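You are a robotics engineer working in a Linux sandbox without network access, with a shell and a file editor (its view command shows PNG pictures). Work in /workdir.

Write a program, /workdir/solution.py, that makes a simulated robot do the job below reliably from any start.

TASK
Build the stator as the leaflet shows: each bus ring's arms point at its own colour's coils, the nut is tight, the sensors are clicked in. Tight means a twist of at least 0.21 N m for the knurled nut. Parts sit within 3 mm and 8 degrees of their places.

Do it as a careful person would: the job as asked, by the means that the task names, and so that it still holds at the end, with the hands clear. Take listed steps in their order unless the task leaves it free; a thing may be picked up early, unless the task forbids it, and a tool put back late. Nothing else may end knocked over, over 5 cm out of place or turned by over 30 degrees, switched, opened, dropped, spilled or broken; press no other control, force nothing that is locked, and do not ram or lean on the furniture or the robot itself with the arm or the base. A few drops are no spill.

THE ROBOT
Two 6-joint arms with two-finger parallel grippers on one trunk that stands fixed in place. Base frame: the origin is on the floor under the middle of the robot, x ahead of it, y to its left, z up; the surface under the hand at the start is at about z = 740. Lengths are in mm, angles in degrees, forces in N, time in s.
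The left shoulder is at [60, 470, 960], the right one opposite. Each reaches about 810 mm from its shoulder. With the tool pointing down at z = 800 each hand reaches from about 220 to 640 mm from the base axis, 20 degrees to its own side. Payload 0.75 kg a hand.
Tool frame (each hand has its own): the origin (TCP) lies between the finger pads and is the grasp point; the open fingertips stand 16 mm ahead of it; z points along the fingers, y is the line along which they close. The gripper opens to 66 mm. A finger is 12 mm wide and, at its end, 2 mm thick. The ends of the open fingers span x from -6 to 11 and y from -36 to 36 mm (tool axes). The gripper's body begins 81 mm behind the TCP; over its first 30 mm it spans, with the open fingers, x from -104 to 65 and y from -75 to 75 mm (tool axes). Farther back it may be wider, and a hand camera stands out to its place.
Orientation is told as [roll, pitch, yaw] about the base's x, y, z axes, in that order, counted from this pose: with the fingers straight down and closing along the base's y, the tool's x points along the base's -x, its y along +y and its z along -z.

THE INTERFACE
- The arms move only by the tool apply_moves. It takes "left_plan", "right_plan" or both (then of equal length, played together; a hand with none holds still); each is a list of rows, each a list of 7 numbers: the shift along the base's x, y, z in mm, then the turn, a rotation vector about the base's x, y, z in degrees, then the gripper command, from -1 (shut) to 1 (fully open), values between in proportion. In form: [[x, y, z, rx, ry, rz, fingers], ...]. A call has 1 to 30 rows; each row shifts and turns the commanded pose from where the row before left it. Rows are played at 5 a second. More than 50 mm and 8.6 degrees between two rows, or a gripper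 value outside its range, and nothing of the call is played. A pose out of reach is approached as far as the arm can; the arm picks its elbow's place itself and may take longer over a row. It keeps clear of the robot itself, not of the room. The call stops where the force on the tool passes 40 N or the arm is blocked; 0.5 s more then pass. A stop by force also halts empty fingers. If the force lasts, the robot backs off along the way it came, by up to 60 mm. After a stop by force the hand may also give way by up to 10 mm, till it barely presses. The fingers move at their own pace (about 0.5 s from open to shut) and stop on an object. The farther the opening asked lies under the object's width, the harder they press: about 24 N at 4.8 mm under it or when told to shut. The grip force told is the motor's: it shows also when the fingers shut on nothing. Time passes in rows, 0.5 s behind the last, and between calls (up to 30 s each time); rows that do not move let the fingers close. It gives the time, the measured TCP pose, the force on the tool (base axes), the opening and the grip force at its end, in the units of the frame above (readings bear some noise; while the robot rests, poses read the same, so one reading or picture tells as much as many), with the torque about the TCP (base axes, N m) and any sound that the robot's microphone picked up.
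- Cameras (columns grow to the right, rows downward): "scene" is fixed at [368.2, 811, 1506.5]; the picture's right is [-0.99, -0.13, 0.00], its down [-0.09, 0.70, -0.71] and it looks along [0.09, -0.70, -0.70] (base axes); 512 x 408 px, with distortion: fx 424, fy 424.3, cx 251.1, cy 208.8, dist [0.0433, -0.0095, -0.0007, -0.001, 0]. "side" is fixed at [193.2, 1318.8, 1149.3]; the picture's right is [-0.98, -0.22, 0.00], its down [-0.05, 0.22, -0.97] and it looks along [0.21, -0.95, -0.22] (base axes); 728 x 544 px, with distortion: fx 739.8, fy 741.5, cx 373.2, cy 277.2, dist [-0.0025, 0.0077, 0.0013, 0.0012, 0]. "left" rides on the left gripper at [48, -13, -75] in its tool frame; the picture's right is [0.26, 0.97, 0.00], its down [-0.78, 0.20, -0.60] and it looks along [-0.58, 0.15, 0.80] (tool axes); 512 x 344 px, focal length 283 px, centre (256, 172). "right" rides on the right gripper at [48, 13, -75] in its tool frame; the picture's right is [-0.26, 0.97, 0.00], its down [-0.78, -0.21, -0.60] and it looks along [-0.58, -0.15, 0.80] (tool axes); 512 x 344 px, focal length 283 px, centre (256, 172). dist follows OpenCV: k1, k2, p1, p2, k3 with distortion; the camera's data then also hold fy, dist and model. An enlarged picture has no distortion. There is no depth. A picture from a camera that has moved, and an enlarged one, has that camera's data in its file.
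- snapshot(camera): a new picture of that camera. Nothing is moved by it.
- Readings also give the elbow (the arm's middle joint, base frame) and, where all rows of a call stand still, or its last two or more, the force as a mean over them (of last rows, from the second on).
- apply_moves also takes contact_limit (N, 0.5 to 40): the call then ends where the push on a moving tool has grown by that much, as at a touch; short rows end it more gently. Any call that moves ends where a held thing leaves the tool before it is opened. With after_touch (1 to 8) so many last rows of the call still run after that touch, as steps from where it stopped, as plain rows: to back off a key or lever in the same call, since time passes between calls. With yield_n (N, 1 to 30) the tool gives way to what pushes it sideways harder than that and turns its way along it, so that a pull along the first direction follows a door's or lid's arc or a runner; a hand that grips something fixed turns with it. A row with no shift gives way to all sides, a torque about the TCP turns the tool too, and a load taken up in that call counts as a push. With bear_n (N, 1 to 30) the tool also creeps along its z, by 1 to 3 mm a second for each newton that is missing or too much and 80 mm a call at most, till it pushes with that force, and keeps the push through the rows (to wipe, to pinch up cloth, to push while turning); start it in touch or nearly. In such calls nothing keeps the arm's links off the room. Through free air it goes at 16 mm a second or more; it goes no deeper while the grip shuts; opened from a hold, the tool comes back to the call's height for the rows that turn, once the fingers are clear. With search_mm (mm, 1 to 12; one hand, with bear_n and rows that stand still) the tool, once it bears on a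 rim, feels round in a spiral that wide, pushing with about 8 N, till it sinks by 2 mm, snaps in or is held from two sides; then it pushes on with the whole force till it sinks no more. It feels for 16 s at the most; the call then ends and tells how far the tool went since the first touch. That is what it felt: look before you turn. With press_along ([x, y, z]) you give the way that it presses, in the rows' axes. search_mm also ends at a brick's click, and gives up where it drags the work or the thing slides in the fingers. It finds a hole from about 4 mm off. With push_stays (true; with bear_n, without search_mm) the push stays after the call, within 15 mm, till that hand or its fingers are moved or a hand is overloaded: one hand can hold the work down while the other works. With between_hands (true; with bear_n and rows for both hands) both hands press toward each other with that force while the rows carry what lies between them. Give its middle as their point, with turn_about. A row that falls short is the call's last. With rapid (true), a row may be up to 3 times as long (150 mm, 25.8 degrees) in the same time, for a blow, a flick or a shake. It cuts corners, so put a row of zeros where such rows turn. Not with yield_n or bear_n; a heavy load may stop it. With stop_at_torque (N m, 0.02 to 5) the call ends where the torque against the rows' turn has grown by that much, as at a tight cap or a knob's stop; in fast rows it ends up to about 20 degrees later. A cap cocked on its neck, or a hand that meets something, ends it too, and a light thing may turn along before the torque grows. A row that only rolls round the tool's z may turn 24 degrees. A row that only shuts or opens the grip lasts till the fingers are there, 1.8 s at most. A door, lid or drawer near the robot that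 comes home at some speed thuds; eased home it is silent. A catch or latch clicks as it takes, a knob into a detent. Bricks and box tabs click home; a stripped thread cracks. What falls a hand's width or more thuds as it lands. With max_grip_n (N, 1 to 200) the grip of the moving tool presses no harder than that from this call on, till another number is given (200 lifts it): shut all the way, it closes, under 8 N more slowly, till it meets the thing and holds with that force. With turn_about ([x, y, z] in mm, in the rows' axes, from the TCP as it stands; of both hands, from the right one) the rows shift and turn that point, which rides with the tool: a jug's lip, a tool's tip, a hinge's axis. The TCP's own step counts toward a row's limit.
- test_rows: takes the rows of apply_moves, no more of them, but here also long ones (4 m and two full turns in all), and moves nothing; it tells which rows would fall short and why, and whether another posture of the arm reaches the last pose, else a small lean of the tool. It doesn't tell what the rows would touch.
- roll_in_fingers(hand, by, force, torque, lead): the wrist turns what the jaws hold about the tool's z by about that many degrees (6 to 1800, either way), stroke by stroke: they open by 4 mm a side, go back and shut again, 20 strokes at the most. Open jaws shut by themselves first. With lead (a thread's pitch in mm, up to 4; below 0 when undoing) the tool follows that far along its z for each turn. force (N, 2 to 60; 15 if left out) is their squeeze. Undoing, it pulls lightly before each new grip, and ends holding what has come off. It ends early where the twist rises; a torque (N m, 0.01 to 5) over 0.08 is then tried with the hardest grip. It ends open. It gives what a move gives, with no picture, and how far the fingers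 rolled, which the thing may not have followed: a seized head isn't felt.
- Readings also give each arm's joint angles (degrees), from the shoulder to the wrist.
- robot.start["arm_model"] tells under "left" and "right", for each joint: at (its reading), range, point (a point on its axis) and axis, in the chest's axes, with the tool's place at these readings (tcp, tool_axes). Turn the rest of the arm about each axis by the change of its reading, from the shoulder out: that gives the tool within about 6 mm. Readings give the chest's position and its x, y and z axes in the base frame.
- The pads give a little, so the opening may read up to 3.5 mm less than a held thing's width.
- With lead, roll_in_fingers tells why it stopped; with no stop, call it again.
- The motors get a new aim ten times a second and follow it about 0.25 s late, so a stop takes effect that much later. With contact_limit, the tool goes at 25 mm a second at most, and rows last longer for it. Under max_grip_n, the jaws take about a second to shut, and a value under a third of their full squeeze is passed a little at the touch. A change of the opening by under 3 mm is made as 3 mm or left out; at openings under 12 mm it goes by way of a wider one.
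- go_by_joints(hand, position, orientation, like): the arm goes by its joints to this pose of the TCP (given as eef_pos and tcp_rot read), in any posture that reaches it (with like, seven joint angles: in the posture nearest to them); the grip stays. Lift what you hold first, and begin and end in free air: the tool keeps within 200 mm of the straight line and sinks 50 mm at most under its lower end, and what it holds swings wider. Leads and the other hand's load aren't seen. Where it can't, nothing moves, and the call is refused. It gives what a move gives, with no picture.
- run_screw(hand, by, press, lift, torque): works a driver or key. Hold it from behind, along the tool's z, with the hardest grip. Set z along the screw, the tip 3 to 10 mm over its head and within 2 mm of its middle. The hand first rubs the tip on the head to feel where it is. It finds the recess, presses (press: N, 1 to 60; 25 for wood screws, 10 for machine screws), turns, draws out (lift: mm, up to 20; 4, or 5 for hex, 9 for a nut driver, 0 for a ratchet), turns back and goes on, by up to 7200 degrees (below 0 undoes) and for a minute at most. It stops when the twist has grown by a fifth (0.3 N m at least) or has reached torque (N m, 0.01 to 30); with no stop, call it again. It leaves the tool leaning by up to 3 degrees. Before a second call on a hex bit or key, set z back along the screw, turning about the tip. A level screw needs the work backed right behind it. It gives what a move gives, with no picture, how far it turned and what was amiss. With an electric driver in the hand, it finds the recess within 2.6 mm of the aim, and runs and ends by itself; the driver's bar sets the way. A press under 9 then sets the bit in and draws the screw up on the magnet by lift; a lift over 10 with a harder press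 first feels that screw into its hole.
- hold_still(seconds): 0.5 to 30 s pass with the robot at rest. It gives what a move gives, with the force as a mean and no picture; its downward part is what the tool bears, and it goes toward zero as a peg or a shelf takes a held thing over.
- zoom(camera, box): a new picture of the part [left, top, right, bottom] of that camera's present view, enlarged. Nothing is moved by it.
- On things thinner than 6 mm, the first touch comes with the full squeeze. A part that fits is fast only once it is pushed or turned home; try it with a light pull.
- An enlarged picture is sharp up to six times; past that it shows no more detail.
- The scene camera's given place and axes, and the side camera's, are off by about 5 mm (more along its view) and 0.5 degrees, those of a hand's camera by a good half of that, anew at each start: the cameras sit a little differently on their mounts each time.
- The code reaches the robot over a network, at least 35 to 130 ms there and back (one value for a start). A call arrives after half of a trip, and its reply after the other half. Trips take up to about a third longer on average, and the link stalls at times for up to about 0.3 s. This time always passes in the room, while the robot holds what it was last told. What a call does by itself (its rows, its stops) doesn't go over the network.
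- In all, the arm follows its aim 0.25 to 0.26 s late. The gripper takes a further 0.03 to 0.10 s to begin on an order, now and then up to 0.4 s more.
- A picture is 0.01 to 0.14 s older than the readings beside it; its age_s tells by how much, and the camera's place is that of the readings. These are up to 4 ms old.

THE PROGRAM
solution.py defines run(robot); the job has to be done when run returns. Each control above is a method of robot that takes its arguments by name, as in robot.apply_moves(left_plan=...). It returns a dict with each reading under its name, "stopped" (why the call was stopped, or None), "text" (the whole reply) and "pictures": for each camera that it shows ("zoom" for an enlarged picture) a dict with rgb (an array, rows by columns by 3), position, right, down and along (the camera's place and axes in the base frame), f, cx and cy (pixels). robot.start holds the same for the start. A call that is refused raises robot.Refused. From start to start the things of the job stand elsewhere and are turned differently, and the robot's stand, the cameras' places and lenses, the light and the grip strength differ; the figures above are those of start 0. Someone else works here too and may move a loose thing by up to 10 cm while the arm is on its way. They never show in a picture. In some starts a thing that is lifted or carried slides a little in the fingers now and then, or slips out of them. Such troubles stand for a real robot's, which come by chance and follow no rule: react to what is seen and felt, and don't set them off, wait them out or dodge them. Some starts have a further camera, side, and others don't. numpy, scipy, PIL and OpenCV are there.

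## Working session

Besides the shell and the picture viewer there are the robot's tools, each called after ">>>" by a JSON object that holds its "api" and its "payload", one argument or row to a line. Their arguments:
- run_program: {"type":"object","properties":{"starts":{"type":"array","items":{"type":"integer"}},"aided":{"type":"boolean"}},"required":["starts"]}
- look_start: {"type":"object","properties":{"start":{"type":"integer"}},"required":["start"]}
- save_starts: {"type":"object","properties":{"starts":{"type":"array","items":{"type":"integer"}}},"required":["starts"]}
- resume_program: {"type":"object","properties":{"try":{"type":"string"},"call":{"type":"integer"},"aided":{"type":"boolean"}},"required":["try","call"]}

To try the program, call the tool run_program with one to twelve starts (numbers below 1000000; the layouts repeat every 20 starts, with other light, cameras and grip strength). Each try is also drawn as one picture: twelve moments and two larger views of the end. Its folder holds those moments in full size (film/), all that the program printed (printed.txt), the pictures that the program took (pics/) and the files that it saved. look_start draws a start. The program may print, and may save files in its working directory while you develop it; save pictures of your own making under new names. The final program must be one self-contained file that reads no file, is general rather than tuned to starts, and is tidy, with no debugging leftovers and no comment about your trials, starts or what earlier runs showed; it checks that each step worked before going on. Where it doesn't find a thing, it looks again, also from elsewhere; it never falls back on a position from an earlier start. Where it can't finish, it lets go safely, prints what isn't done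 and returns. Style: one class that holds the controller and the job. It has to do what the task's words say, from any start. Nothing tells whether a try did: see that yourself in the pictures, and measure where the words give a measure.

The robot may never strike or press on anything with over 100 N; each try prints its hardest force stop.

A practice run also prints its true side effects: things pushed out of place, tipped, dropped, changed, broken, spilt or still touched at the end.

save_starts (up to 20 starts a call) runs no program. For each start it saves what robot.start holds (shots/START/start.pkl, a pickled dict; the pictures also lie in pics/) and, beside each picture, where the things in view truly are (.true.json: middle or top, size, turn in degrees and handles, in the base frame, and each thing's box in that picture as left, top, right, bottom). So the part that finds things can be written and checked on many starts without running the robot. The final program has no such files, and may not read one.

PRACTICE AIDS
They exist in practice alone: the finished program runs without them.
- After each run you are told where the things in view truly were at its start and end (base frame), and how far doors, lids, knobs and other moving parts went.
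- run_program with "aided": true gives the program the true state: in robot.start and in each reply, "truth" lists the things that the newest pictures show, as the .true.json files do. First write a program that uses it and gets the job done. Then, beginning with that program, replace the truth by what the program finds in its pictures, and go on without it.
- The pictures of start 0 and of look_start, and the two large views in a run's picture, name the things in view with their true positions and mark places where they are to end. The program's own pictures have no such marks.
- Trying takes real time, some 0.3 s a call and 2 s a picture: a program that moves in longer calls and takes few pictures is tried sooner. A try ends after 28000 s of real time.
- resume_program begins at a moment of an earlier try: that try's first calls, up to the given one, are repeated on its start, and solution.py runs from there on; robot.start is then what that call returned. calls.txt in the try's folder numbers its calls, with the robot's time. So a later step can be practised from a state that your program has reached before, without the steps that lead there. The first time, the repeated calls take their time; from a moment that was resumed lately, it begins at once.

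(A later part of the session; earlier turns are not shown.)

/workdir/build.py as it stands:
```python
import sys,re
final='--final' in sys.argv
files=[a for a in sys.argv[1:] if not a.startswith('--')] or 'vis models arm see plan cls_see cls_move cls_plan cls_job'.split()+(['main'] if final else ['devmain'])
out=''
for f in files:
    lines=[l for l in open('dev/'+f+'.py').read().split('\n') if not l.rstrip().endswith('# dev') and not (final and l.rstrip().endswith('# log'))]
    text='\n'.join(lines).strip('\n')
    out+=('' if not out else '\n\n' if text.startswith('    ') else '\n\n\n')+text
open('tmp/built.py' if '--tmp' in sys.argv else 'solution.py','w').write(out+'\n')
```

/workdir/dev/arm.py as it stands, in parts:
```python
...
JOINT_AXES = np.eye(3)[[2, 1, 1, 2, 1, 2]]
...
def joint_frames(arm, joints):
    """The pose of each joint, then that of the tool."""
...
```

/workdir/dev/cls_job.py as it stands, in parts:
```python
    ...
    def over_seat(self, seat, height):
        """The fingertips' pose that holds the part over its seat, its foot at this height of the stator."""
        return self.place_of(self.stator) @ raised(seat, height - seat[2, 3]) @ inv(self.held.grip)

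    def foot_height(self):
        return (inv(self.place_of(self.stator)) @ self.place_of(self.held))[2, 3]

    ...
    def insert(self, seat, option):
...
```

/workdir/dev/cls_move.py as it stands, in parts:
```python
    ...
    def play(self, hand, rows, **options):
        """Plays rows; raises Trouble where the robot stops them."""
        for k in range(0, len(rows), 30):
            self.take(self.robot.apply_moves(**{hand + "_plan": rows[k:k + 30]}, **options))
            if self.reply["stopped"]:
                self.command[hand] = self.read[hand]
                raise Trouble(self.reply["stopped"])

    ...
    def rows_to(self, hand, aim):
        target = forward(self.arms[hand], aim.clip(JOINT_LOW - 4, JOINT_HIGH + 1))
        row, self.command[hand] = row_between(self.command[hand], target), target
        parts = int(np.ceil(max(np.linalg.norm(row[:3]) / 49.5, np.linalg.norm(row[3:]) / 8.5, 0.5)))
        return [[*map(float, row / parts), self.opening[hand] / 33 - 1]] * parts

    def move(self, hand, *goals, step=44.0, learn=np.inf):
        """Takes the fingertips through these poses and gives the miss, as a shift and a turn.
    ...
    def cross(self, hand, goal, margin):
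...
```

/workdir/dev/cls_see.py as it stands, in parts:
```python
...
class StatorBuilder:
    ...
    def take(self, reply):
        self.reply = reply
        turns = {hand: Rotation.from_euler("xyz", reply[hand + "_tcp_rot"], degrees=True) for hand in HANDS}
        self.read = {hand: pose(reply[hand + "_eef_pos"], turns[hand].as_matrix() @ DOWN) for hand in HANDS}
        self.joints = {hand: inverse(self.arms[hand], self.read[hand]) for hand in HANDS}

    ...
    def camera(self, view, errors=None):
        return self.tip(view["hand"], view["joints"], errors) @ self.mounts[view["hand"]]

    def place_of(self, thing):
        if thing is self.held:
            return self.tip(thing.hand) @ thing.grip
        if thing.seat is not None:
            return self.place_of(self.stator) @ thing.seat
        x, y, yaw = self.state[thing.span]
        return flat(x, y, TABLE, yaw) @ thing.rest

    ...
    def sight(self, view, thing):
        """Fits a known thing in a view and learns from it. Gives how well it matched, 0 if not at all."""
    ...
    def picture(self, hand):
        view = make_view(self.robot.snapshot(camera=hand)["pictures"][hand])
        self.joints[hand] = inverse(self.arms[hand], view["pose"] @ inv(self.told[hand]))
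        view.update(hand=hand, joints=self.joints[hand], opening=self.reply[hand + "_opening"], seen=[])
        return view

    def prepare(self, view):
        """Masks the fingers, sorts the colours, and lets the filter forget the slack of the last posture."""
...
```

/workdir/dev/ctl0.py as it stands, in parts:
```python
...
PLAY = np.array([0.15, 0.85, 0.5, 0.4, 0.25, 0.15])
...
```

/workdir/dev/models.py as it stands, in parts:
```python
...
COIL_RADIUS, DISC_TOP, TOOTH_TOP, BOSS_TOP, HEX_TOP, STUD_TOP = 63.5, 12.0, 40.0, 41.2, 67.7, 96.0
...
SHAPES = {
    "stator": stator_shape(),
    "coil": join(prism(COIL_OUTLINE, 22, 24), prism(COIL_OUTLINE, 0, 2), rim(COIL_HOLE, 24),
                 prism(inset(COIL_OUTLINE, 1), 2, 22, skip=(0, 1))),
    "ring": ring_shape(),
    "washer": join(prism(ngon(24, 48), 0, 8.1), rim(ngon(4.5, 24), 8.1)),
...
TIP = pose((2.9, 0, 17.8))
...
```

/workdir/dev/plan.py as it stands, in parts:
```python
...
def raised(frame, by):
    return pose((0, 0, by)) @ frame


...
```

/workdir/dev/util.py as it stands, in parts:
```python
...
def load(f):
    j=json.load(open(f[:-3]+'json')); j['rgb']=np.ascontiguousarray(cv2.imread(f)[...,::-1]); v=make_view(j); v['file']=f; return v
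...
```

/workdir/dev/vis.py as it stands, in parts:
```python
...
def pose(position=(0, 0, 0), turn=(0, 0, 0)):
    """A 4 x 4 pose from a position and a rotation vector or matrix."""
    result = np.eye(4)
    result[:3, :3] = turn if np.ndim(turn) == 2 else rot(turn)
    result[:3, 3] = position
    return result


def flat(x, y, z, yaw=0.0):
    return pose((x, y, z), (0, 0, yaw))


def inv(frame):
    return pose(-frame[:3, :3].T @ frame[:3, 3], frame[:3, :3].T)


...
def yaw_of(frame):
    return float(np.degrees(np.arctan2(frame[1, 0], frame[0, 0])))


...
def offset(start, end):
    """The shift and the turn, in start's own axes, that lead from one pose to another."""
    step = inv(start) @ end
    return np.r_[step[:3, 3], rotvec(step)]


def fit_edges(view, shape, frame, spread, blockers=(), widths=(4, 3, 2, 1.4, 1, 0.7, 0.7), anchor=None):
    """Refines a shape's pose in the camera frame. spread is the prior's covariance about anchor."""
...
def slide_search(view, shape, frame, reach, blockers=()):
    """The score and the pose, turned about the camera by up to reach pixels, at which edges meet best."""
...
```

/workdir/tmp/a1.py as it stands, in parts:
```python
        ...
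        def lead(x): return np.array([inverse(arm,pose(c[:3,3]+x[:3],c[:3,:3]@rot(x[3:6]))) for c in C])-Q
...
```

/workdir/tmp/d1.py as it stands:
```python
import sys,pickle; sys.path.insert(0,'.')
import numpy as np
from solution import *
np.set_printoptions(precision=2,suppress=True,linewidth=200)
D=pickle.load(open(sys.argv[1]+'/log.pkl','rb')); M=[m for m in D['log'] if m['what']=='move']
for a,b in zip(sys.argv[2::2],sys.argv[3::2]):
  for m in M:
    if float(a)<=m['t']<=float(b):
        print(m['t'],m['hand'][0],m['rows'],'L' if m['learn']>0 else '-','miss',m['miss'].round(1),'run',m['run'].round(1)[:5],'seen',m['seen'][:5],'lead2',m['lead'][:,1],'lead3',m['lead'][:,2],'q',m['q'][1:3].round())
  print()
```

```bash
cd /workdir; cat dev/exp5.py dev/ctl0.py; head -c 9000 runs/013_start1/printed.txt
```

```text
from ctl0 import *  # dev

def run(robot):
    np.set_printoptions(precision=1, suppress=True, linewidth=200)
    C = Ctl(robot)
    for h, s in (("left", 1), ("right", -1)):
        C.take(robot.go_by_joints(hand=h, position=[330, 520*s, 980], orientation=[0, 0, 0]))
        C.command[h] = tool_pose((330, 520*s, 980), 0)
    h = "right"
    for y in (-30, -250, -470):
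      for z in (760, 800):
        for yaw, pitch in ((180, -40), (180, -20), (180, 0), (90, 0), (0, 0), (0, 20), (0, 45)):
            if abs(yaw) == 180: yaw = 175
            A = tool_pose((400, y, z), yaw, pitch)
            C.command[h]
            rows = [row_between(C.command[h], tool_pose((400, y, 900), yaw / 2, pitch / 2)), row_between(tool_pose((400, y, 900), yaw / 2, pitch / 2), A)] + [np.array([-10., 0, 0, 0, 0, 0])] * 17
            t = robot.test_rows(right_plan=[[*map(float, r), 1.0] for r in rows])
            print(y, z, yaw, pitch, t["text"][:330].replace("\n", " "))
from arm import *  # dev
import pickle, time

PLAY = np.array([0.15, 0.85, 0.5, 0.4, 0.25, 0.15])


class Ctl:
    def __init__(self, robot):
        self.robot, self.log = robot, []
        start = robot.start
        self.arms = {h: arm_geometry(start["arm_model"][h], start["chest position"]) for h in HANDS}
        self.take(start)
        self.command = dict(self.read)
        self.opening = {h: 66.0 for h in HANDS}
        self.lead = {h: np.array([-PLAY, PLAY]) for h in HANDS}

    def take(self, reply):
        self.reply = reply
        self.read = {h: pose(reply[h + "_eef_pos"],
                             Rotation.from_euler("xyz", reply[h + "_tcp_rot"], degrees=True).as_matrix() @ DOWN)
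                     for h in HANDS}
        self.joints = {h: inverse(self.arms[h], self.read[h]) for h in HANDS}
        return reply

    def line(self, hand, start, end, step):
        arm = self.arms[hand]
        first, last = forward(arm, start)[:3, 3], forward(arm, end)[:3, 3]
        shares = np.linspace(0, 1, 9)
        turns = [forward(arm, start + s * (end - start)) for s in shares]
        turn = max(np.linalg.norm(row_between(a, b)[3:]) for a, b in zip(turns, turns[1:])) * 8
        length = max(np.linalg.norm(last - first) / step, turn / 7.5)
        count = int(np.ceil(length + 0.7))
        steps = np.ones(count)
        steps[-1] = 0.35
        return [inverse(arm, pose(first + s * (last - first), forward(arm, start + s * (end - start))[:3, :3]))
                for s in np.cumsum(steps) / steps.sum()]

    def move(self, hand, *goals, step=44.0, tag="", **options):
        arm, path = self.arms[hand], [self.joints[hand]]
        for goal in goals:
            path += self.line(hand, path[-1], inverse(arm, goal), step)
        aim, held = inverse(arm, self.command[hand]), path[0].copy()
        side, run, rows = np.zeros(6), np.zeros(6), []
        before = aim.copy()
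        for joints in path[1:]:
            change = joints - held
            moving = np.abs(change) > 0.02
            run = np.where(moving, np.where(change * run > 0, run, 0) + change, run)
            held = np.where(moving, joints, held)
            aim = np.where(moving, joints + np.where(change > 0, self.lead[hand][1], self.lead[hand][0]), aim)
            target = forward(arm, aim)
            row = row_between(self.command[hand], target)
            parts = int(np.ceil(max(np.linalg.norm(row[:3]) / 49.5, np.linalg.norm(row[3:]) / 8.5, 0.5)))
            rows += [[*map(float, row / parts), self.opening[hand] / 33 - 1]] * parts
            self.command[hand] = target
        for k in range(0, len(rows), 30):
            self.take(self.robot.apply_moves(**{hand + "_plan": rows[k:k + 30]}, **options))
            if self.reply["stopped"]:
                print("STOP", self.reply["text"][:300])
                self.command[hand] = self.read[hand]
                return False
        seen = aim - self.joints[hand]
        self.log.append(dict(kind="move", hand=hand, tag=tag, path=np.array(path), aim=aim, before=before, run=run, q=self.joints[hand],
                             lead=self.lead[hand].copy(), reply={k: v for k, v in self.reply.items() if k != "pictures"}))
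        for j in np.flatnonzero(run):
            k = int(run[j] > 0)
            change = seen[j] - self.lead[hand][k, j]
            self.lead[hand][k, j] += change
            if abs(run[j]) > 5:
                self.lead[hand][1 - k, j] += 0.5 * change
            if self.lead[hand][1, j] < self.lead[hand][0, j]:
                self.lead[hand][1 - k, j] = self.lead[hand][k, j]
        e = row_between(goals[-1], self.read[hand])
        print(hand, tag, self.reply["clock"], len(rows), "err", e.round(1), "run", run.round(1), "seen", seen.round(2))
        return True

    def shot(self, hand, tag=""):
        r = self.robot.snapshot(camera=hand)
        if hand + "_eef_pos" in r:
            self.take(r)
        self.log.append(dict(kind="shot", hand=hand, tag=tag, q=self.joints[hand], read=self.read[hand], pic=r["pictures"][hand],
                             reply={k: v for k, v in r.items() if k != "pictures"}))
-30 760 175 -40 right hand would fall short: row 1, 2, 9, 10, 11, 12, 13, 14, 15, 16, 17, 18, 19 (row 1: the arm is stretched; short by 23.0 mm and 4.0 degrees; no clear posture reaches the last pose from here)
-30 760 175 -20 right hand would fall short: row 10, 11, 12, 13, 14, 15, 16, 17, 18, 19 (row 10: the arm would meet the robot's body; short by 6.0 mm and 0.0 degrees; no clear posture reaches the last pose from here; it does with the tool turned by [1.0, 15.0, 0.0] degrees about the base axes)
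-30 760 175 0 every row is in reach
-30 760 90 0 right hand would fall short: row 17, 18, 19 (row 17: the arm would meet the robot's body; short by 4.0 mm and 0.0 degrees; no clear posture reaches the last pose from here; it does with the tool turned by [-11.0, 11.0, 0.0] degrees about the base axes)
-30 760 0 0 right hand would fall short: row 19 (row 19: the arm would meet the robot's body; short by 8.0 mm and 0.0 degrees; no clear posture reaches the last pose from here; it does with the tool turned by [-11.0, 11.0, 0.0] degrees about the base axes)
-30 760 0 20 right hand would fall short: row 16, 17, 18, 19 (row 16: the arm would meet the robot's body; short by 7.0 mm and 0.0 degrees; no clear posture reaches the last pose from here; it does with the tool turned by [0.0, 30.0, 0.0] degrees about the base axes)
-30 760 0 45 right hand would fall short: row 12, 13, 14, 15, 16, 17, 18, 19 (row 12: the arm would meet the robot's body; short by 9.0 mm and 0.0 degrees; no clear posture reaches the last pose from here)
-30 800 175 -40 right hand would fall short: row 1, 2, 9, 10, 11, 12, 13, 14, 15, 16, 17, 18, 19 (row 1: the arm is stretched; short by 23.0 mm and 4.0 degrees; no clear posture reaches the last pose from here; it does with the tool turned by [1.0, 15.0, 0.0] degrees about the base axes)
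-30 800 175 -20 every row is in reach
-30 800 175 0 every row is in reach
-30 800 90 0 right hand would fall short: row 19 (row 19: the arm would meet the robot's body; short by 5.0 mm and 0.0 degrees; no clear posture reaches the last pose from here; it does with the tool turned by [-11.0, 11.0, 0.0] degrees about the base axes)
-30 800 0 0 every row is in reach
-30 800 0 20 every row is in reach
-30 800 0 45 right hand would fall short: row 15, 16, 17, 18, 19 (row 15: the arm would meet the robot's body; short by 13.0 mm and 0.0 degrees; no clear posture reaches the last pose from here; it does with the tool turned by [0.0, 30.0, 0.0] degrees about the base axes)
-250 760 175 -40 right hand would fall short: row 9, 10, 11, 12, 13, 14, 15, 16, 17, 18, 19 (row 9: the arm would meet the robot's body; short by 11.0 mm and 0.0 degrees; no clear posture reaches the last pose from here)
-250 760 175 -20 right hand would fall short: row 10, 11, 12, 13, 14, 15, 16, 17, 18, 19 (row 10: the arm would meet the robot's body; short by 6.0 mm and 0.0 degrees; no clear posture reaches the last pose from here; it does with the tool turned by [1.0, 15.0, 0.0] degrees about the base axes)
-250 760 175 0 every row is in reach
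-250 760 90 0 right hand would fall short: row 17, 18, 19 (row 17: the arm would meet the robot's body; short by 4.0 mm and 0.0 degrees; no clear posture reaches the last pose from here; it does with the tool turned by [-11.0, 11.0, 0.0] degrees about the base axes)
-250 760 0 0 right hand would fall short: row 19 (row 19: the arm would meet the robot's body; short by 6.0 mm and 0.0 degrees; no clear posture reaches the last pose from here; it does with the tool turned by [-11.0, 11.0, 0.0] degrees about the base axes)
-250 760 0 20 right hand would fall short: row 16, 17, 18, 19 (row 16: the arm would meet the robot's body; short by 8.0 mm and 0.0 degrees; no clear posture reaches the last pose from here; it does with the tool turned by [0.0, 30.0, 0.0] degrees about the base axes)
-250 760 0 45 right hand would fall short: row 12, 13, 14, 15, 16, 17, 18, 19 (row 12: the arm would meet the robot's body; short by 5.0 mm and 0.0 degrees; no clear posture reaches the last pose from here)
-250 800 175 -40 right hand would fall short: row 9, 10, 11, 12, 13, 14, 15, 16, 17, 18, 19 (row 9: the arm would meet the robot's body; short by 11.0 mm and 0.0 degrees; no clear posture reaches the last pose from here; it does with the tool turned by [1.0, 15.0, 0.0] degrees about the base axes)
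-250 800 175 -20 every row is in reach
-250 800 175 0 every row is in reach
-250 800 90 0 right hand would fall short: row 19 (row 19: the arm would meet the robot's body; short by 5.0 mm and 0.0 degrees; no clear posture reaches the last pose from here; it does with the tool turned by [-11.0, 11.0, 0.0] degrees about the base axes)
-250 800 0 0 every row is in reach
-250 800 0 20 every row is in reach
-250 800 0 45 right hand would fall short: row 15, 16, 17, 18, 19 (row 15: the arm would meet the robot's body; short by 13.0 mm and 0.0 degrees; no clear posture reaches the last pose from here; it does with the tool turned by [0.0, 30.0, 0.0] degrees about the base axes)
-470 760 175 -40 right hand would fall short: row 9, 10, 11, 12, 13, 14, 15, 16, 17, 18, 19 (row 9: the arm would meet the robot's body; short by 11.0 mm and 0.0 degrees; no clear posture reaches the last pose from here)
-470 760 175 -20 right hand would fall short: row 10, 11, 12, 13, 14, 15, 16, 17, 18, 19 (row 10: the arm would meet the robot's body; short by 6.0 mm and 0.0 degrees; no clear posture reaches the last pose from here)
-470 760 175 0 right hand would fall short: row 15, 16, 17, 18, 19 (row 15: the arm would meet the robot's body; short by 11.0 mm and 0.0 degrees; no clear posture reaches the last pose from here; it does with the tool turned by [-19.0, 23.0, 0.0] degrees about the base axes)
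-470 760 90 0 right hand would fall short: row 17, 18, 19 (row 17: the arm would meet the robot's body; short by 4.0 mm and 0.0 degrees; no clear posture reaches the last pose from here; it does with the tool turned by [-11.0, 11.0, 0.0] degrees about the base axes)
-470 760 0 0 right hand would fall short: row 19 (row 19: the arm would meet the robot's body; short by 8.0 mm and 0.0 degrees; no clear posture reaches the last pose from here; it does with the tool turned by [-11.0, 11.0, 0.0] degrees about the base axes)
-470 760 0 20 right hand would fall short: row 16, 17, 18, 19 (row 16: the arm would meet the robot's body; short by 7.0 mm and 0.0 degrees; no clear posture reaches the last pose from here; it does with the tool turned by [0.0, 30.0, 0.0] degrees about the base axes)
-470 760 0 45 right hand would fall short: row 11, 12, 13, 14, 15, 16, 17, 18, 19 (row 11: the arm would meet the robot's body; short by 13.0 mm and 0.0 degrees; no clear posture reaches the last pose from here)
-470 800 175 -40 right hand would fall short: row 9, 10, 11, 12, 13, 14, 15, 16, 17, 18, 19 (row 9: the arm would meet the robot's body; short by 11.0 mm and 0.0 degrees; no clear posture reaches the last pose from here)
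-470 800 175 -20 right hand would fall short: row 11, 12, 13, 14, 15, 16, 17, 18, 19 (row 11: the arm would meet the robot's body; short by 5.0 mm and 0.0 degrees; no clear posture reaches the last pose from here; it does with the tool turned by [3.0, 30.0, 0.0] degrees about the base axes)
-470 800 175 0 right hand would fall short: row 16, 17, 18, 19 (row 16: the arm would meet the robot's body; short by 4.0 mm and 0.0 degrees; no clear posture reaches the last pose from here; it does with the tool turned by [-10.0, 11.0, 0.0] degrees about the base axes)
-470 800 90 0 right hand would fall short: row 18, 19 (row 18: the arm would meet the robot's body; short by 4.0 mm and 0.0 degrees; no clear posture reaches the last pose from here; it does with the tool turned by [-11.0, 11.0, 0.0] degrees about the base axes)
-470 800 0 0 every row is in reach
-470 800 0 20 right hand would fall short: row 17, 18, 19 (row 17: the arm would meet the robot's body; short by 7.0 mm and 0.0 degrees; no clear posture reaches the last pose from here; it does with the tool turned by [-20.0, 21.0, -7.0] degrees about the base axes)
-470 800 0 45 right hand would fall short: row 14, 15, 16, 17, 18, 19 (row 14: the arm would meet the robot's body; short by 6.0 mm and 0.0 degrees; no clear posture reaches the last pose from here)
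```

View /workdir/start0/pics/000_scene.png

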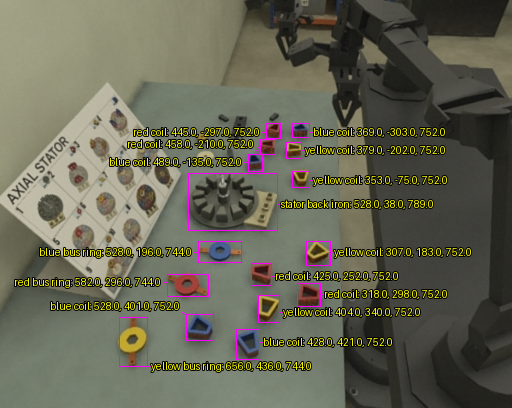

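```bash
cd /workdir; head -5 runs/012_start1/calls.txt | cut -c1-200; tail -4 runs/012_start1/calls.txt | cut -c1-200; tail -22 runs/012_start1/printed.txt | cut -c1-200; ls -la runs/012_start1 | head -20; python3 build.py; python3 - <<'E'
import pickle,sys
sys.path.insert(0,'.')
from solution import *
D=pickle.load(open('runs/012_start1/log.pkl','rb'))
print(D['self']['arms'], D['self']['lead'])
E
```

```text
1 2.0 s go_by_joints
2 4.0 s go_by_joints
3 7.6 s apply_moves
4 7.7 s snapshot
5 11.7 s apply_moves
562 816.6 s apply_moves
563 817.4 s apply_moves
564 818.2 s apply_moves
565 819.0 s apply_moves
 762.0     aligned washer#19 [-0.1 -0.1 -0.4  0.2 -0.  -0. ]
 763.5     entered washer#19 [ 0.9 -0.2  0.5 -0.3  0.2  0.3] [0.9, -1.8, 3.3]
 764.9     pushed washer#19 2.5 [ 0.4 -0.3  2.8 -0.3 -0.1  0.1] 0.3 [2.5, -2.0, 7.4]
 768.4     sight 88 stator#0 0.65 1927 [-0.1  0.4  0.3 -0.2 -0.1 -0.1] 6
 768.4   view 88 left tip [440.7 138.9 852.5] seen 1 missing []
 768.4     seated 88 washer#19 0.74 136 [-0.4  0.4  0.1 -4.5 -1.5  0.3]
 768.4 HOP nut#4 [549. -68. 740.] right cost 1.38 grasp 80 32 tilt 20 -> (array([320., -40., 740.]), 'up 1.0')
 779.4     sight 89 nut#4 0.83 74 [-0.2 -0.7 -1.9 -0.1  0.3  1.2] 4
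 779.4   view 89 right tip [538.8 -74.2 783.8] seen 1 missing []
 784.3     shut right nut#4 32 30.5 [-0.6  1.6 -0.7 -0.3 -0.  -0.3]
 787.4     grip 90 nut#4 0.71 73 [-0.6  0.4 -0.3  0.8  3.3 -0.8]
 787.4   view 90 right tip [323.3 -38.7 773.3] seen 2 missing []
 791.4     down nut#4 3 [-2.5  0.8 15.   0.8  2.3 -0.5]
 794.6 HOP nut#4 [315. -41. 740.] left cost 0.04 grasp 5 32 tilt 0 -> ('seat', array([ 0.,  0., 76.]))
 804.5     sight 91 nut#4 0.65 94 [ 8.9 -5.5  0.  -0.2 -0.   0.7] 11
 804.5   view 91 left tip [315.9 -38.7 790.1] seen 3 missing []
 810.0     shut left nut#4 32 30.5 [ 0.8 -0.5  0.1 -0.2  0.3  0.2]
 814.1     grip 92 nut#4 0.72 89 [ 0.1 -1.   0.6 -1.5  0.6 -0.4]
 814.1     sight 92 stator#0 0.63 1279 [ 0.1 -0.3  1.  -0.  -0.1 -0.1] 4
 814.1   view 92 left tip [434.6 138.6 854.9] seen 2 missing []
 819.0     aligned nut#4 [ 0.1  0.5  1.3 -0.3 -0.1 -0.2]
END seated 16 pics 92 cpu 80
total 8848
drwxr-xr-x  4 agent agent    4096 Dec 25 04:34 .
drwxr-xr-x 25 agent agent    4096 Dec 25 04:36 ..
-rw-r--r--  1 agent agent   13108 Jan  1  1970 calls.txt
drwxr-xr-x  2 agent agent    4096 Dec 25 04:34 film
-rw-r--r--  1 agent agent 1069767 Jan  1  1970 film.png
-rw-r--r--  1 agent agent 7829548 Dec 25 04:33 log.pkl
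drwxr-xr-x  2 agent agent   12288 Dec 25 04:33 pics
-rw-r--r--  1 agent agent   32040 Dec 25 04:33 printed.txt
-rw-r--r--  1 agent agent   79466 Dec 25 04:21 solution.py
{'left': (array([ 60.1, 470. , 960.1]), (0, np.float64(305.9107386150411), np.float64(299.93547639450725), 0, 0, np.float64(199.72428495303217))), 'right': (array([  60.1, -470. ,  960.1]), (0, np.float64(305.8202249688532), np.float64(300.0168495268224), 0, 0, np.float64(199.7202293209178)))} {'left': array([[ 0. , -2.4, -0.2, -0.1, -0.3, -0.1],
       [ 0.2, -0.8,  0.5,  0.3, -0.2,  0.3]]), 'right': array([[-0.4, -0.8,  0.8, -0.8, -1.5, -0.2],
       [ 0.8,  1.9,  2.1, -0. , -1.5, -0.2]])}
```

```bash
cd /workdir; cat > dev/exp6.py <<'E'
def run(robot):
    np.set_printoptions(precision=2, suppress=True, linewidth=200)
    B = Dev.__new__(Dev)
    B.__dict__.update(pickle.load(open("/workdir/runs/012_start1/log.pkl", "rb"))["self"])
    B.robot, B.log = robot, []
    B.take(robot.start)
    h = "left"
    arm = B.arms[h]
    def jac():
        fr = joint_frames(arm, B.joints[h]); p = fr[-1][:3, 3]
        return np.array([np.r_[np.cross(f[:3, :3] @ a, (p - f[:3, 3]) / 1000), f[:3, :3] @ a] for f, a in zip(fr, JOINT_AXES)])
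    def tau():
        return jac() @ np.r_[B.reply[h + "_ft_force"], B.reply[h + "_torque"]]
    B.move(h, raised(B.tip(h), 25), step=10.0)
    q = B.joints[h].copy()
    mid = q + B.lead[h].mean(0)
    print("q", q, "lead", B.lead[h])
    for j in range(6):
        for s in (0, -0.5, 0.5, -1.5, 1.5, 0):
            aim = mid.copy(); aim[j] += s * max(PLAY[j], 0.3)
            rows = B.rows_to(h, aim)
            B.play(h, rows + [[0.0] * 6 + [-1.0]] * 4)
            print(j, "aim-q %.2f" % (aim - B.joints[h])[j], "dq", B.joints[h] - q, "tau", tau())
E
python3 build.py vis models arm see plan cls_see cls_move cls_plan cls_job devmain exp6
```

```text
(no output)
```

>>> {"api": "resume_program", "payload": {
  "try": "012_start1",
  "call": 565
}}

```text
start 1: the program ran to its end; ended at 878 s after 37 calls; force stops 0; side effects: ax nut is still touched; picture: runs/014_start1/film.png
truly, at the start (base frame, mm): stator back iron middle [430.0, 140.0, 789.0], turned -90.0 degrees; red coil middle [451.0, 304.0, 752.0], turned 176.0 degrees; red coil middle [413.0, -99.0, 752.0], turned 67.0 degrees; yellow coil middle [354.0, 330.0, 752.0], turned 83.0 degrees; yellow coil middle [290.0, -97.0, 752.0], turned -22.0 degrees; blue coil middle [435.0, 495.0, 752.0], turned 55.0 degrees; blue coil middle [324.0, -268.0, 752.0], turned 160.0 degrees; red coil middle [288.0, 402.0, 752.0], turned -139.0 degrees; red coil middle [348.0, -172.0, 752.0], turned -104.0 degrees; yellow coil middle [424.0, 402.0, 752.0], turned -88.0 degrees; yellow coil middle [277.0, 31.0, 752.0], turned 10.0 degrees; blue coil middle [384.0, 575.0, 752.0], turned 112.0 degrees; blue coil middle [483.0, -19.0, 752.0], turned 64.0 degrees; red bus ring middle [626.0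, 419.0, 744.0], turned 120.0 degrees; yellow bus ring middle [662.0, 560.0, 744.0], turned 168.0 degrees; blue bus ring middle [566.0, 302.0, 744.0], turned -176.0 degrees
truly, at the end (base frame, mm): stator back iron middle [430.0, 140.0, 789.0], turned -90.0 degrees; red coil middle [387.0, 156.0, 766.0], turned 75.0 degrees; red coil middle [509.0, 124.0, 766.0], turned -105.0 degrees; yellow coil middle [432.0, 78.0, 766.0], turned 165.0 degrees; yellow coil middle [404.0, 95.0, 766.0], turned 135.0 degrees; blue coil middle [464.0, 79.0, 766.0], turned -165.0 degrees; blue coil middle [432.0, 201.0, 766.0], turned 15.0 degrees; red coil middle [387.0, 123.0, 766.0], turned 105.0 degrees; red coil middle [509.0, 156.0, 766.0], turned -75.0 degrees; yellow coil middle [465.0, 201.0, 766.0], turned -15.0 degrees; yellow coil middle [493.0, 185.0, 766.0], turned -45.0 degrees; blue coil middle [493.0, 95.0, 766.0], turned -135.0 degrees; blue coil middle [404.0, 185.0, 766.0], turned 45.0 degrees; red bus ring middle [448.0, 140.0, 787.0], turned -90.0 degrees; yellow bus ring middle [448.0, 140.0, 796.0], turned -30.0 degrees; blue bus ring middle [448.0, 140.0, 805.0], turned 30.0 degrees
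 -0.04 -1.01  0.05]
1 aim-q -0.80 dq [ 0.02  0.39 -0.23 -0.03  0.04 -0.08] tau [ 0.15 -1.12 -0.37 -0.02  0.27 -0.01]
1 aim-q -2.07 dq [-0.03  0.38 -0.23  0.17  0.08 -0.17] tau [-0.31  0.56 -0.87 -0.2  -1.09  0.02]
2 aim-q 0.28 dq [-0.03  0.28 -0.1   0.19 -0.05 -0.18] tau [ 0.37  0.43 -0.97  0.07 -1.13 -0.01]
2 aim-q 0.20 dq [-0.04  0.34 -0.25  0.19  0.04 -0.19] tau [-0.08  1.54  0.56 -0.03 -0.26  0.03]
2 aim-q 0.52 dq [-0.03  0.27 -0.11  0.09 -0.04 -0.15] tau [-0.49  0.31 -1.89 -0.09 -1.84  0.02]
2 aim-q 0.24 dq [-0.06  0.22 -0.73  0.1   0.53 -0.18] tau [0.46 1.88 2.07 0.15 0.69 0.01]
2 aim-q 0.46 dq [-0.02  0.19  0.4   0.01  0.02 -0.12] tau [ 0.36 -0.16 -2.68  0.16 -2.15 -0.02]
2 aim-q -0.13 dq [-0.05  0.19  0.31  0.1   0.23 -0.17] tau [-0.14  2.31  1.92 -0.06  0.46  0.03]
3 aim-q 0.09 dq [-0.03  0.22  0.2   0.01  0.18 -0.13] tau [0.11 1.96 1.82 0.05 0.55 0.04]
3 aim-q -0.06 dq [-0.03  0.23  0.12  0.01  0.27 -0.13] tau [-0.23  1.19 -0.17 -0.09 -0.68  0.02]
3 aim-q 0.23 dq [-0.03  0.13  0.2   0.02  0.19 -0.14] tau [ 0.47  1.93  1.17  0.15  0.01 -0.02]
3 aim-q -0.15 dq [-0.06  0.11  0.06 -0.2   0.41 -0.2 ] tau [0.62 2.44 2.66 0.31 0.91 0.03]
3 aim-q 0.47 dq [-0.04  0.08  0.09  0.09 -0.05 -0.16] tau [-0.02  0.02 -1.76 -0.1  -1.32 -0.03]
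3 aim-q 0.02 dq [-0.03  0.09  0.05  0.09 -0.02 -0.15] tau [-0.44  0.52 -1.1  -0.24 -1.06 -0.02]
4 aim-q -0.24 dq [-0.03  0.07  0.03  0.09  0.01 -0.15] tau [ 0.02  0.48 -1.   -0.05 -1.02 -0.02]
4 aim-q -0.44 dq [-0.04  0.07 -0.02  0.09  0.07 -0.16] tau [-0.01  1.98  1.57 -0.09  0.3  -0.02]
4 aim-q -0.47 dq [-0.06 -0.02  0.03  0.04  0.4  -0.16] tau [-0.01  1.59  1.28  0.08  0.16  0.02]
4 aim-q -0.63 dq [ 0.    0.03 -0.1  -0.09 -0.05  0.03] tau [-0.    1.7   0.57 -0.02 -0.3   0.01]
4 aim-q -0.34 dq [-0.04 -0.08  0.03  0.02  0.56 -0.04] tau [0.06 1.59 1.68 0.04 0.48 0.01]
4 aim-q -0.77 dq [-0.04 -0.03 -0.1   0.04  0.54 -0.05] tau [-0.03  0.76 -0.02 -0.02 -0.24 -0.02]
5 aim-q 0.11 dq [-0.04 -0.06 -0.11  0.05  0.48 -0.04] tau [ 0.2   0.58 -0.13  0.04 -0.27 -0.04]
5 aim-q -0.04 dq [-0.04 -0.04 -0.18  0.05  0.53 -0.04] tau [-0.09  1.19  0.33 -0.04 -0.16 -0.02]
5 aim-q 0.19 dq [-0.   -0.04 -0.23 -0.05  0.56  0.02] tau [0.1  1.21 1.43 0.05 0.67 0.02]
5 aim-q -0.04 dq [-0.03 -0.08 -0.14  0.05 -0.07 -0.35] tau [-0.41  0.16 -1.79 -0.2  -1.42 -0.02]
5 aim-q 0.33 dq [-0.03 -0.1  -0.11 -0.06 -0.11  0.19] tau [ 0.2   0.46 -0.58  0.13 -0.74 -0.01]
5 aim-q -0.12 dq [-0.03 -0.1  -0.12 -0.06 -0.09  0.19] tau [-0.22  0.33 -0.12 -0.02 -0.28 -0.01]
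```

```bash
cd /workdir; head -16 runs/014_start1/printed.txt; python3 tmp/d1.py runs/012_start1 100 125 | cut -c1-190 | head -30; grep -n "aligned\|entered" runs/012_start1/printed.txt | cut -c1-130 | head -60
```

```text
q [-40.86  46.58  59.34   0.81  74.3   -8.68] lead [[ 0.04 -2.6  -0.1  -0.08 -0.27 -0.14]
 [ 0.24 -0.78  0.46  0.29 -0.17  0.27]]
0 aim-q 0.14 dq [ 0.   -0.09  0.06  0.1   0.05 -0.02] tau [ 0.01  0.04 -1.65 -0.08 -1.37  0.  ]
0 aim-q 0.03 dq [-0.04 -0.01 -0.06  0.1   0.08 -0.07] tau [ 0.21 -0.13 -1.31  0.06 -0.96  0.01]
0 aim-q 0.32 dq [-0.03 -0.03 -0.04  0.1   0.09 -0.06] tau [-0.12  0.35 -0.69 -0.15 -0.66 -0.07]
0 aim-q -0.09 dq [-0.22 -0.03 -0.17 -0.03  0.39  0.1 ] tau [-0.18  1.85  2.97 -0.02  1.45 -0.01]
0 aim-q 0.38 dq [ 0.21 -0.1  -0.16  0.09  0.37 -0.01] tau [-0.04  0.18 -0.35 -0.15 -0.29 -0.05]
0 aim-q 0.18 dq [-0.04 -0.09 -0.18  0.08  0.38 -0.25] tau [ 0.18  1.43  2.19 -0.05  1.08 -0.02]
1 aim-q -1.56 dq [-0.04 -0.13 -0.15  0.1   0.3  -0.26] tau [ 0.07  1.55  2.02 -0.07  0.87 -0.02]
1 aim-q -1.98 dq [-0.05 -0.13 -0.21  0.12  0.26 -0.27] tau [ 0.46  0.69 -0.85  0.17 -0.9   0.01]
1 aim-q -1.16 dq [-0.05 -0.11 -0.27  0.12  0.29 -0.27] tau [-0.4   0.82  1.96 -0.24  1.11  0.01]
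1 aim-q -2.83 dq [-0.03 -0.14 -0.32  0.01  0.36 -0.23] tau [-0.38  2.16  0.19 -0.04 -1.01  0.05]
1 aim-q -0.80 dq [ 0.02  0.39 -0.23 -0.03  0.04 -0.08] tau [ 0.15 -1.12 -0.37 -0.02  0.27 -0.01]
1 aim-q -2.07 dq [-0.03  0.38 -0.23  0.17  0.08 -0.17] tau [-0.31  0.56 -0.87 -0.2  -1.09  0.02]
2 aim-q 0.28 dq [-0.03  0.28 -0.1   0.19 -0.05 -0.18] tau [ 0.37  0.43 -0.97  0.07 -1.13 -0.01]
2 aim-q 0.20 dq [-0.04  0.34 -0.25  0.19  0.04 -0.19] tau [-0.08  1.54  0.56 -0.03 -0.26  0.03]
101.0 l 1 L miss [-1.6 -0.2  0.1  0.   0.2  0. ] run [ 0.2  0.  -0.2 -0.2 -0. ] seen [ 0.36 -0.65 -0.58 -0.15 -0.29] lead2 [-1.43 -0.72] lead3 [-0.47 -0.21] q [45. 78.]
101.8 l 1 L miss [ 0.3  0.4  0.1 -0.2  0.1  0. ] run [ 0.1  0.1 -0.1  0.2 -0.1] seen [ 0.24 -0.59 -0.69  0.22 -0.18] lead2 [-1.43 -0.65] lead3 [-0.58 -0.21] q [45. 78.]
103.4 l 5 - miss [ 1.6 -0.5  4.9 -0.3 -0.3 -0.3] run [-0.1  1.2  0.2  0.1 -1.3] seen [-0.1  -0.05 -0.12  0.2  -0.43] lead2 [-1.43 -0.59] lead3 [-0.69 -0.21] q [46. 78.]
104.6 l 3 - miss [-0.9  1.7 -6.3  0.7  0.1 -0.2] run [-0.1 -1.2 -0.3  0.   1.9] seen [ 0.1  -2.14 -0.77 -0.2   0.14] lead2 [-1.43 -0.59] lead3 [-0.69 -0.21] q [46. 78.]
105.8 l 1 L miss [-0.2 -0.2 -0.5  0.2  0.2 -0.2] run [ 0.1 -0.2  0.3 -0.3 -0.8] seen [ 0.27 -1.64  0.07 -0.13 -0.51] lead2 [-1.43 -0.59] lead3 [-0.69 -0.21] q [46. 78.]
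107.2 l 4 - miss [ 2.1 -2.   6.7 -0.5 -0.4 -0. ] run [ 0.   0.9  0.6  0.  -1.7] seen [ 0.2   0.06  0.38 -0.03 -0.82] lead2 [-1.64 -0.59] lead3 [-0.69  0.07] q [46. 78.]
108.2 l 2 - miss [ 0.   1.5 -4.8  0.3  0.1 -0.1] run [-0.  -1.1 -0.1  0.1  1.9] seen [-0.07 -2.14 -0.83  0.08  0.26] lead2 [-1.64 -0.59] lead3 [-0.69  0.07] q [45. 78.]
109.5 l 1 L miss [ 0.5 -0.3 -0.5 -0.3 -0.2 -0.1] run [-0.1  0.1  0.1 -0.1 -0.5] seen [-0.05 -0.51 -0.19 -0.08  0.03] lead2 [-1.64 -0.59] lead3 [-0.69  0.07] q [45. 78.]
110.8 l 4 - miss [ 0.2  0.   1.5  0.  -0.2 -0. ] run [-0.   1.2  0.   0.  -0.9] seen [ 0.01 -0.3  -0.25  0.05 -0.04] lead2 [-1.64 -0.51] lead3 [-0.69 -0.19] q [46. 78.]
112.2 l 4 - miss [ 0.1  0.1  2.4  0.3  0.1 -0.1] run [ 0.   2.9  0.3 -0.2 -3.1] seen [ 0.29 -0.37  0.12 -0.26 -0.69] lead2 [-1.64 -0.51] lead3 [-0.69 -0.19] q [49. 78.]
115.5 l 3 L miss [-0.7  1.4 -3.8  0.3  0.1 -0.1] run [ 0.  -4.9 -1.1  0.1  6. ] seen [ 0.06 -1.95 -0.96  0.06  0.36] lead2 [-1.64 -0.51] lead3 [-0.69 -0.19] q [44. 77.]
121.5 l 16 L miss [-1.4 -0.2  4.8  0.3 -0.9  0.1] run [ 57.5 -47.1  -3.9   0.7  20.4] seen [ 0.33 -0.75 -1.14 -0.07  0.32] lead2 [-1.95 -0.51] lead3 [-0.96 -0.19] q [ -4. 106.]
124.6 r 12 L miss [ 0.9 -0.5 -0.  -0.   0.2  0. ] run [ 56.7  55.5 -44.5   0.3   5.1] seen [ 0.19 -0.27 -0.97  0.08  0.36] lead2 [-1.14 -0.13] lead3 [-1.22 -0.02] q [53. 64.]

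52:  57.2     aligned red coil#10 [ 0.3 -0.2  0.2  0.2  0.2 -0.1]
53:  58.8     entered red coil#10 [ 3.  -2.8  7.3 -0.5 -0.6 -0.1] [-0.6, 1.2, 14.8]
59:  62.0     aligned red coil#10 [-0.1  0.2 -0.2  0.1  0.2 -0.2]
60:  63.6     entered red coil#10 [ 0.4 -2.   4.9 -0.1 -0.   0.3] [0.0, 0.0, 7.7]
66:  69.5     aligned red coil#10 [-0.1 -1.   0.2 -0.3  0.   0.4]
67:  71.1     entered red coil#10 [-1.2  0.2  0.2  0.4  0.4  0. ] [0.1, 0.9, 3.2]
83:  97.2     aligned red coil#9 [ 0.  -0.3  0.   0.  -0.1  0.2]
84:  98.8     entered red coil#9 [ 1.5 -0.2  5.2 -0.3  0.   0.1] [-1.3, 0.7, 8.6]
89: 101.8     aligned red coil#9 [ 0.3  0.4  0.1 -0.2  0.1  0. ]
90: 103.4     entered red coil#9 [ 1.6 -0.5  4.9 -0.3 -0.3 -0.3] [-2.0, 2.4, 7.4]
95: 105.8     aligned red coil#9 [-0.2 -0.2 -0.5  0.2  0.2 -0.2]
96: 107.2     entered red coil#9 [ 2.1 -2.   6.7 -0.5 -0.4 -0. ] [-1.4, 2.1, 12.4]
101: 109.5     aligned red coil#9 [ 0.5 -0.3 -0.5 -0.3 -0.2 -0.1]
102: 110.8     entered red coil#9 [ 0.2  0.   1.5  0.  -0.2 -0. ] [0.0, 0.9, 2.9]
132: 174.8     aligned red coil#1 [-3.2  1.6 -3.1  0.3  0.5  0. ]
133: 176.2     entered red coil#1 [-0.2  0.5 -0.6  0.3  0.1  0. ] [-12.3, 9.2, 1.1]
157: 225.3     aligned red coil#2 [-0.2 -0.2  0.1 -0.1  0.  -0. ]
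158: 226.9     entered red coil#2 [-0.6 -0.5 -0.5 -0.2  0.1  0.2] [1.8, -0.8, 3.9]
171: 256.9     aligned yellow coil#12 [-1.   1.8 -1.8  0.3  0.1  0.4]
172: 258.3     entered yellow coil#12 [-0.8 -0.3  0.8  0.2  0.1 -0.1] [-7.7, 8.4, 2.3]
184: 280.9     aligned yellow coil#14 [-0.5 -0.2 -0.2 -0.   0.  -0.2]
185: 282.5     entered yellow coil#14 [-0.1 -0.6  1.3 -0.1 -0.   0.2] [-0.4, 1.1, 3.0]
197: 304.4     aligned yellow coil#15 [-0.3  1.1  0.3  0.1 -0.2  0. ]
198: 306.0     entered yellow coil#15 [-0.1 -0.9  1.1 -0.  -0.2 -0.3] [-2.6, 2.3, 2.6]
226: 367.1     aligned yellow coil#3 [-0.5  0.4  0.1 -0.   0.1 -0.2]
227: 368.7     entered yellow coil#3 [-0.4  0.1  0.1  0.2 -0.   0.3] [-1.3, 1.2, 3.0]
241: 396.2     aligned blue coil#18 [ 0.1  1.  -2.1  0.2  0.3 -0. ]
242: 397.6     entered blue coil#18 [ 2.  -1.4  6.8 -0.3 -0.3  0.1] [5.9, -4.6, 11.5]
247: 403.2     aligned blue coil#18 [ 0.2  0.  -0.7  0.1  0.   0.3]
248: 404.6     entered blue coil#18 [ 0.8 -2.6  6.3 -0.4 -0.3  0. ] [-4.2, 3.8, 8.3]
253: 410.2     aligned blue coil#18 [-2.4 -0.5 -1.2  0.2  0.3 -0. ]
254: 411.6     entered blue coil#18 [-2.8  0.2 -1.   0.3  0.2 -0.4] [-5.6, 5.7, 2.6]
267: 446.2     aligned blue coil#17 [-0.5  0.1  0.5  0.3 -0.1 -0.1]
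268: 447.8     entered blue coil#17 [-1.5 -0.2 -0.5  0.2  0.1 -0.2] [-8.4, 8.3, 2.0]
287: 513.9     aligned blue coil#23 [ 0.   0.2 -0.7  0.1  0.   0. ]
288: 515.2     entered blue coil#23 [-0.9 -0.7  3.6 -0.   0.2  0. ] [-2.6, 1.6, 9.5]
292: 521.4     aligned blue coil#23 [-0.3 -0.5 -0.7  0.1 -0.2  0.2]
293: 522.8     entered blue coil#23 [-1.2 -0.2  0.7  0.3  0.3  0. ] [-2.2, 0.8, 2.8]
313: 577.3     aligned blue coil#5 [-1.7 -3.5  0.5 -0.3 -0.2 -0.1]
314: 578.9     entered blue coil#5 [-0.5 -1.6  6.5 -0.1 -0.3 -0.2] [-1.9, 1.9, 14.1]
318: 584.5     aligned blue coil#5 [ 1.  -1.1  0.8  0.  -0.  -0.2]
319: 586.1     entered blue coil#5 [-0.   0.6  0.5 -0.1 -0.2  0.1] [1.6, -0.8, 2.7]
335: 617.2     aligned red ring#11 [-0.5 -1.3  0.8 -0.1  0.2  0. ]
336: 618.8     entered red ring#11 [ 1.3 -2.1  6.9 -0.3 -0.2  0.1] [0.2, -0.9, 12.4]
340: 624.2     aligned red ring#11 [ 1.6  0.5  1.   0.3  0.4 -0. ]
341: 625.8     entered red ring#11 [-0.1  0.2 -0.3  0.  -0.2 -0.1] [1.4, -0.9, 4.0]
363: 675.1     aligned yellow ring#16 [ 0.4  0.1  0.2  0.1 -0.4 -0.3]
364: 676.7     entered yellow ring#16 [-1.1  0.2 -0.8  0.2  0.6 -0.1] [-5.2, 5.1, 2.8]
379: 707.4     aligned blue ring#13 [ 0.5 -0.5  0.7 -0.1 -0.   0. ]
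380: 709.0     entered blue ring#13 [ 3.1 -2.6  7.2 -0.5 -0.6 -0.1] [0.6, -1.0, 10.6]
384: 712.4     aligned blue ring#13 [-0.1 -0.2 -0.3 -0.1  0.   0.2]
385: 714.0     entered blue ring#13 [-0.2 -0.1 -0.3  0.1 -0.  -0.1] [2.1, -1.8, 2.6]
407: 762.0     aligned washer#19 [-0.1 -0.1 -0.4  0.2 -0.  -0. ]
408: 763.5     entered washer#19 [ 0.9 -0.2  0.5 -0.3  0.2  0.3] [0.9, -1.8, 3.3]
427: 819.0     aligned nut#4 [ 0.1  0.5  1.3 -0.3 -0.1 -0.2]
```

```bash
cd /workdir; cat > dev/exp6.py <<'E'
def run(robot):
    np.set_printoptions(precision=2, suppress=True, linewidth=200)
    B = Dev.__new__(Dev)
    B.__dict__.update(pickle.load(open("/workdir/runs/012_start1/log.pkl", "rb"))["self"])
    B.robot, B.log = robot, []
    B.take(robot.start)
    h = "left"
    nut = B.held
    seat = STEPS[7][2][0] @ flat(0, 0, 0, yaw_of(inv(B.place_of(B.stator)) @ B.place_of(nut)))
    def show(tag):
        rel = inv(B.place_of(B.stator)) @ B.tip(h) @ pose(-TIP[:3, 3] * [1, 1, 0])
        print(tag, B.reply["clock"], "axis", rel[:3, 3], "dir", rel[:3, 2] * 57.3, "q6 %.0f" % B.joints[h][5], "open", B.reply["left_opening"], B.reply["left_ft_force"], B.reply["left_torque"])
    show("start"); print("foot", B.foot_height(), nut.grip[:3, 3])
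    for z in (STUD_TOP - 2, STUD_TOP - 5, STUD_TOP - 8):
        B.move(h, B.over_seat(seat, z), step=3.0, learn=0)
        show("down"); print("foot", B.foot_height())
    for k in range(3):
        B.take(robot.roll_in_fingers(hand=h, by=360, force=15, torque=0.3, lead=1.25))
        print(B.reply["text"][:260].replace("\n", " | "), "...", B.reply["text"][-200:].replace("\n", " | "), [k for k in B.reply if not k.startswith(("left", "right"))])
        show("rolled")
        v = B.prepare(B.picture(h))
        B.sight(v, B.stator)
        fr = inv(B.camera(v)) @ B.place_of(B.stator) @ flat(0, 0, STUD_TOP - 2)
        fit = fit_edges(v, SHAPES["nut"], slide_search(v, SHAPES["nut"], fr, 20)[1], [1, 1, 6, 3, 3, 0.1], anchor=fr)
        print("nut", fit["match"], fit["count"], offset(fr, fit["pose"]))
E
python3 build.py vis models arm see plan cls_see cls_move cls_plan cls_job devmain exp6
```

```text
(no output)
```

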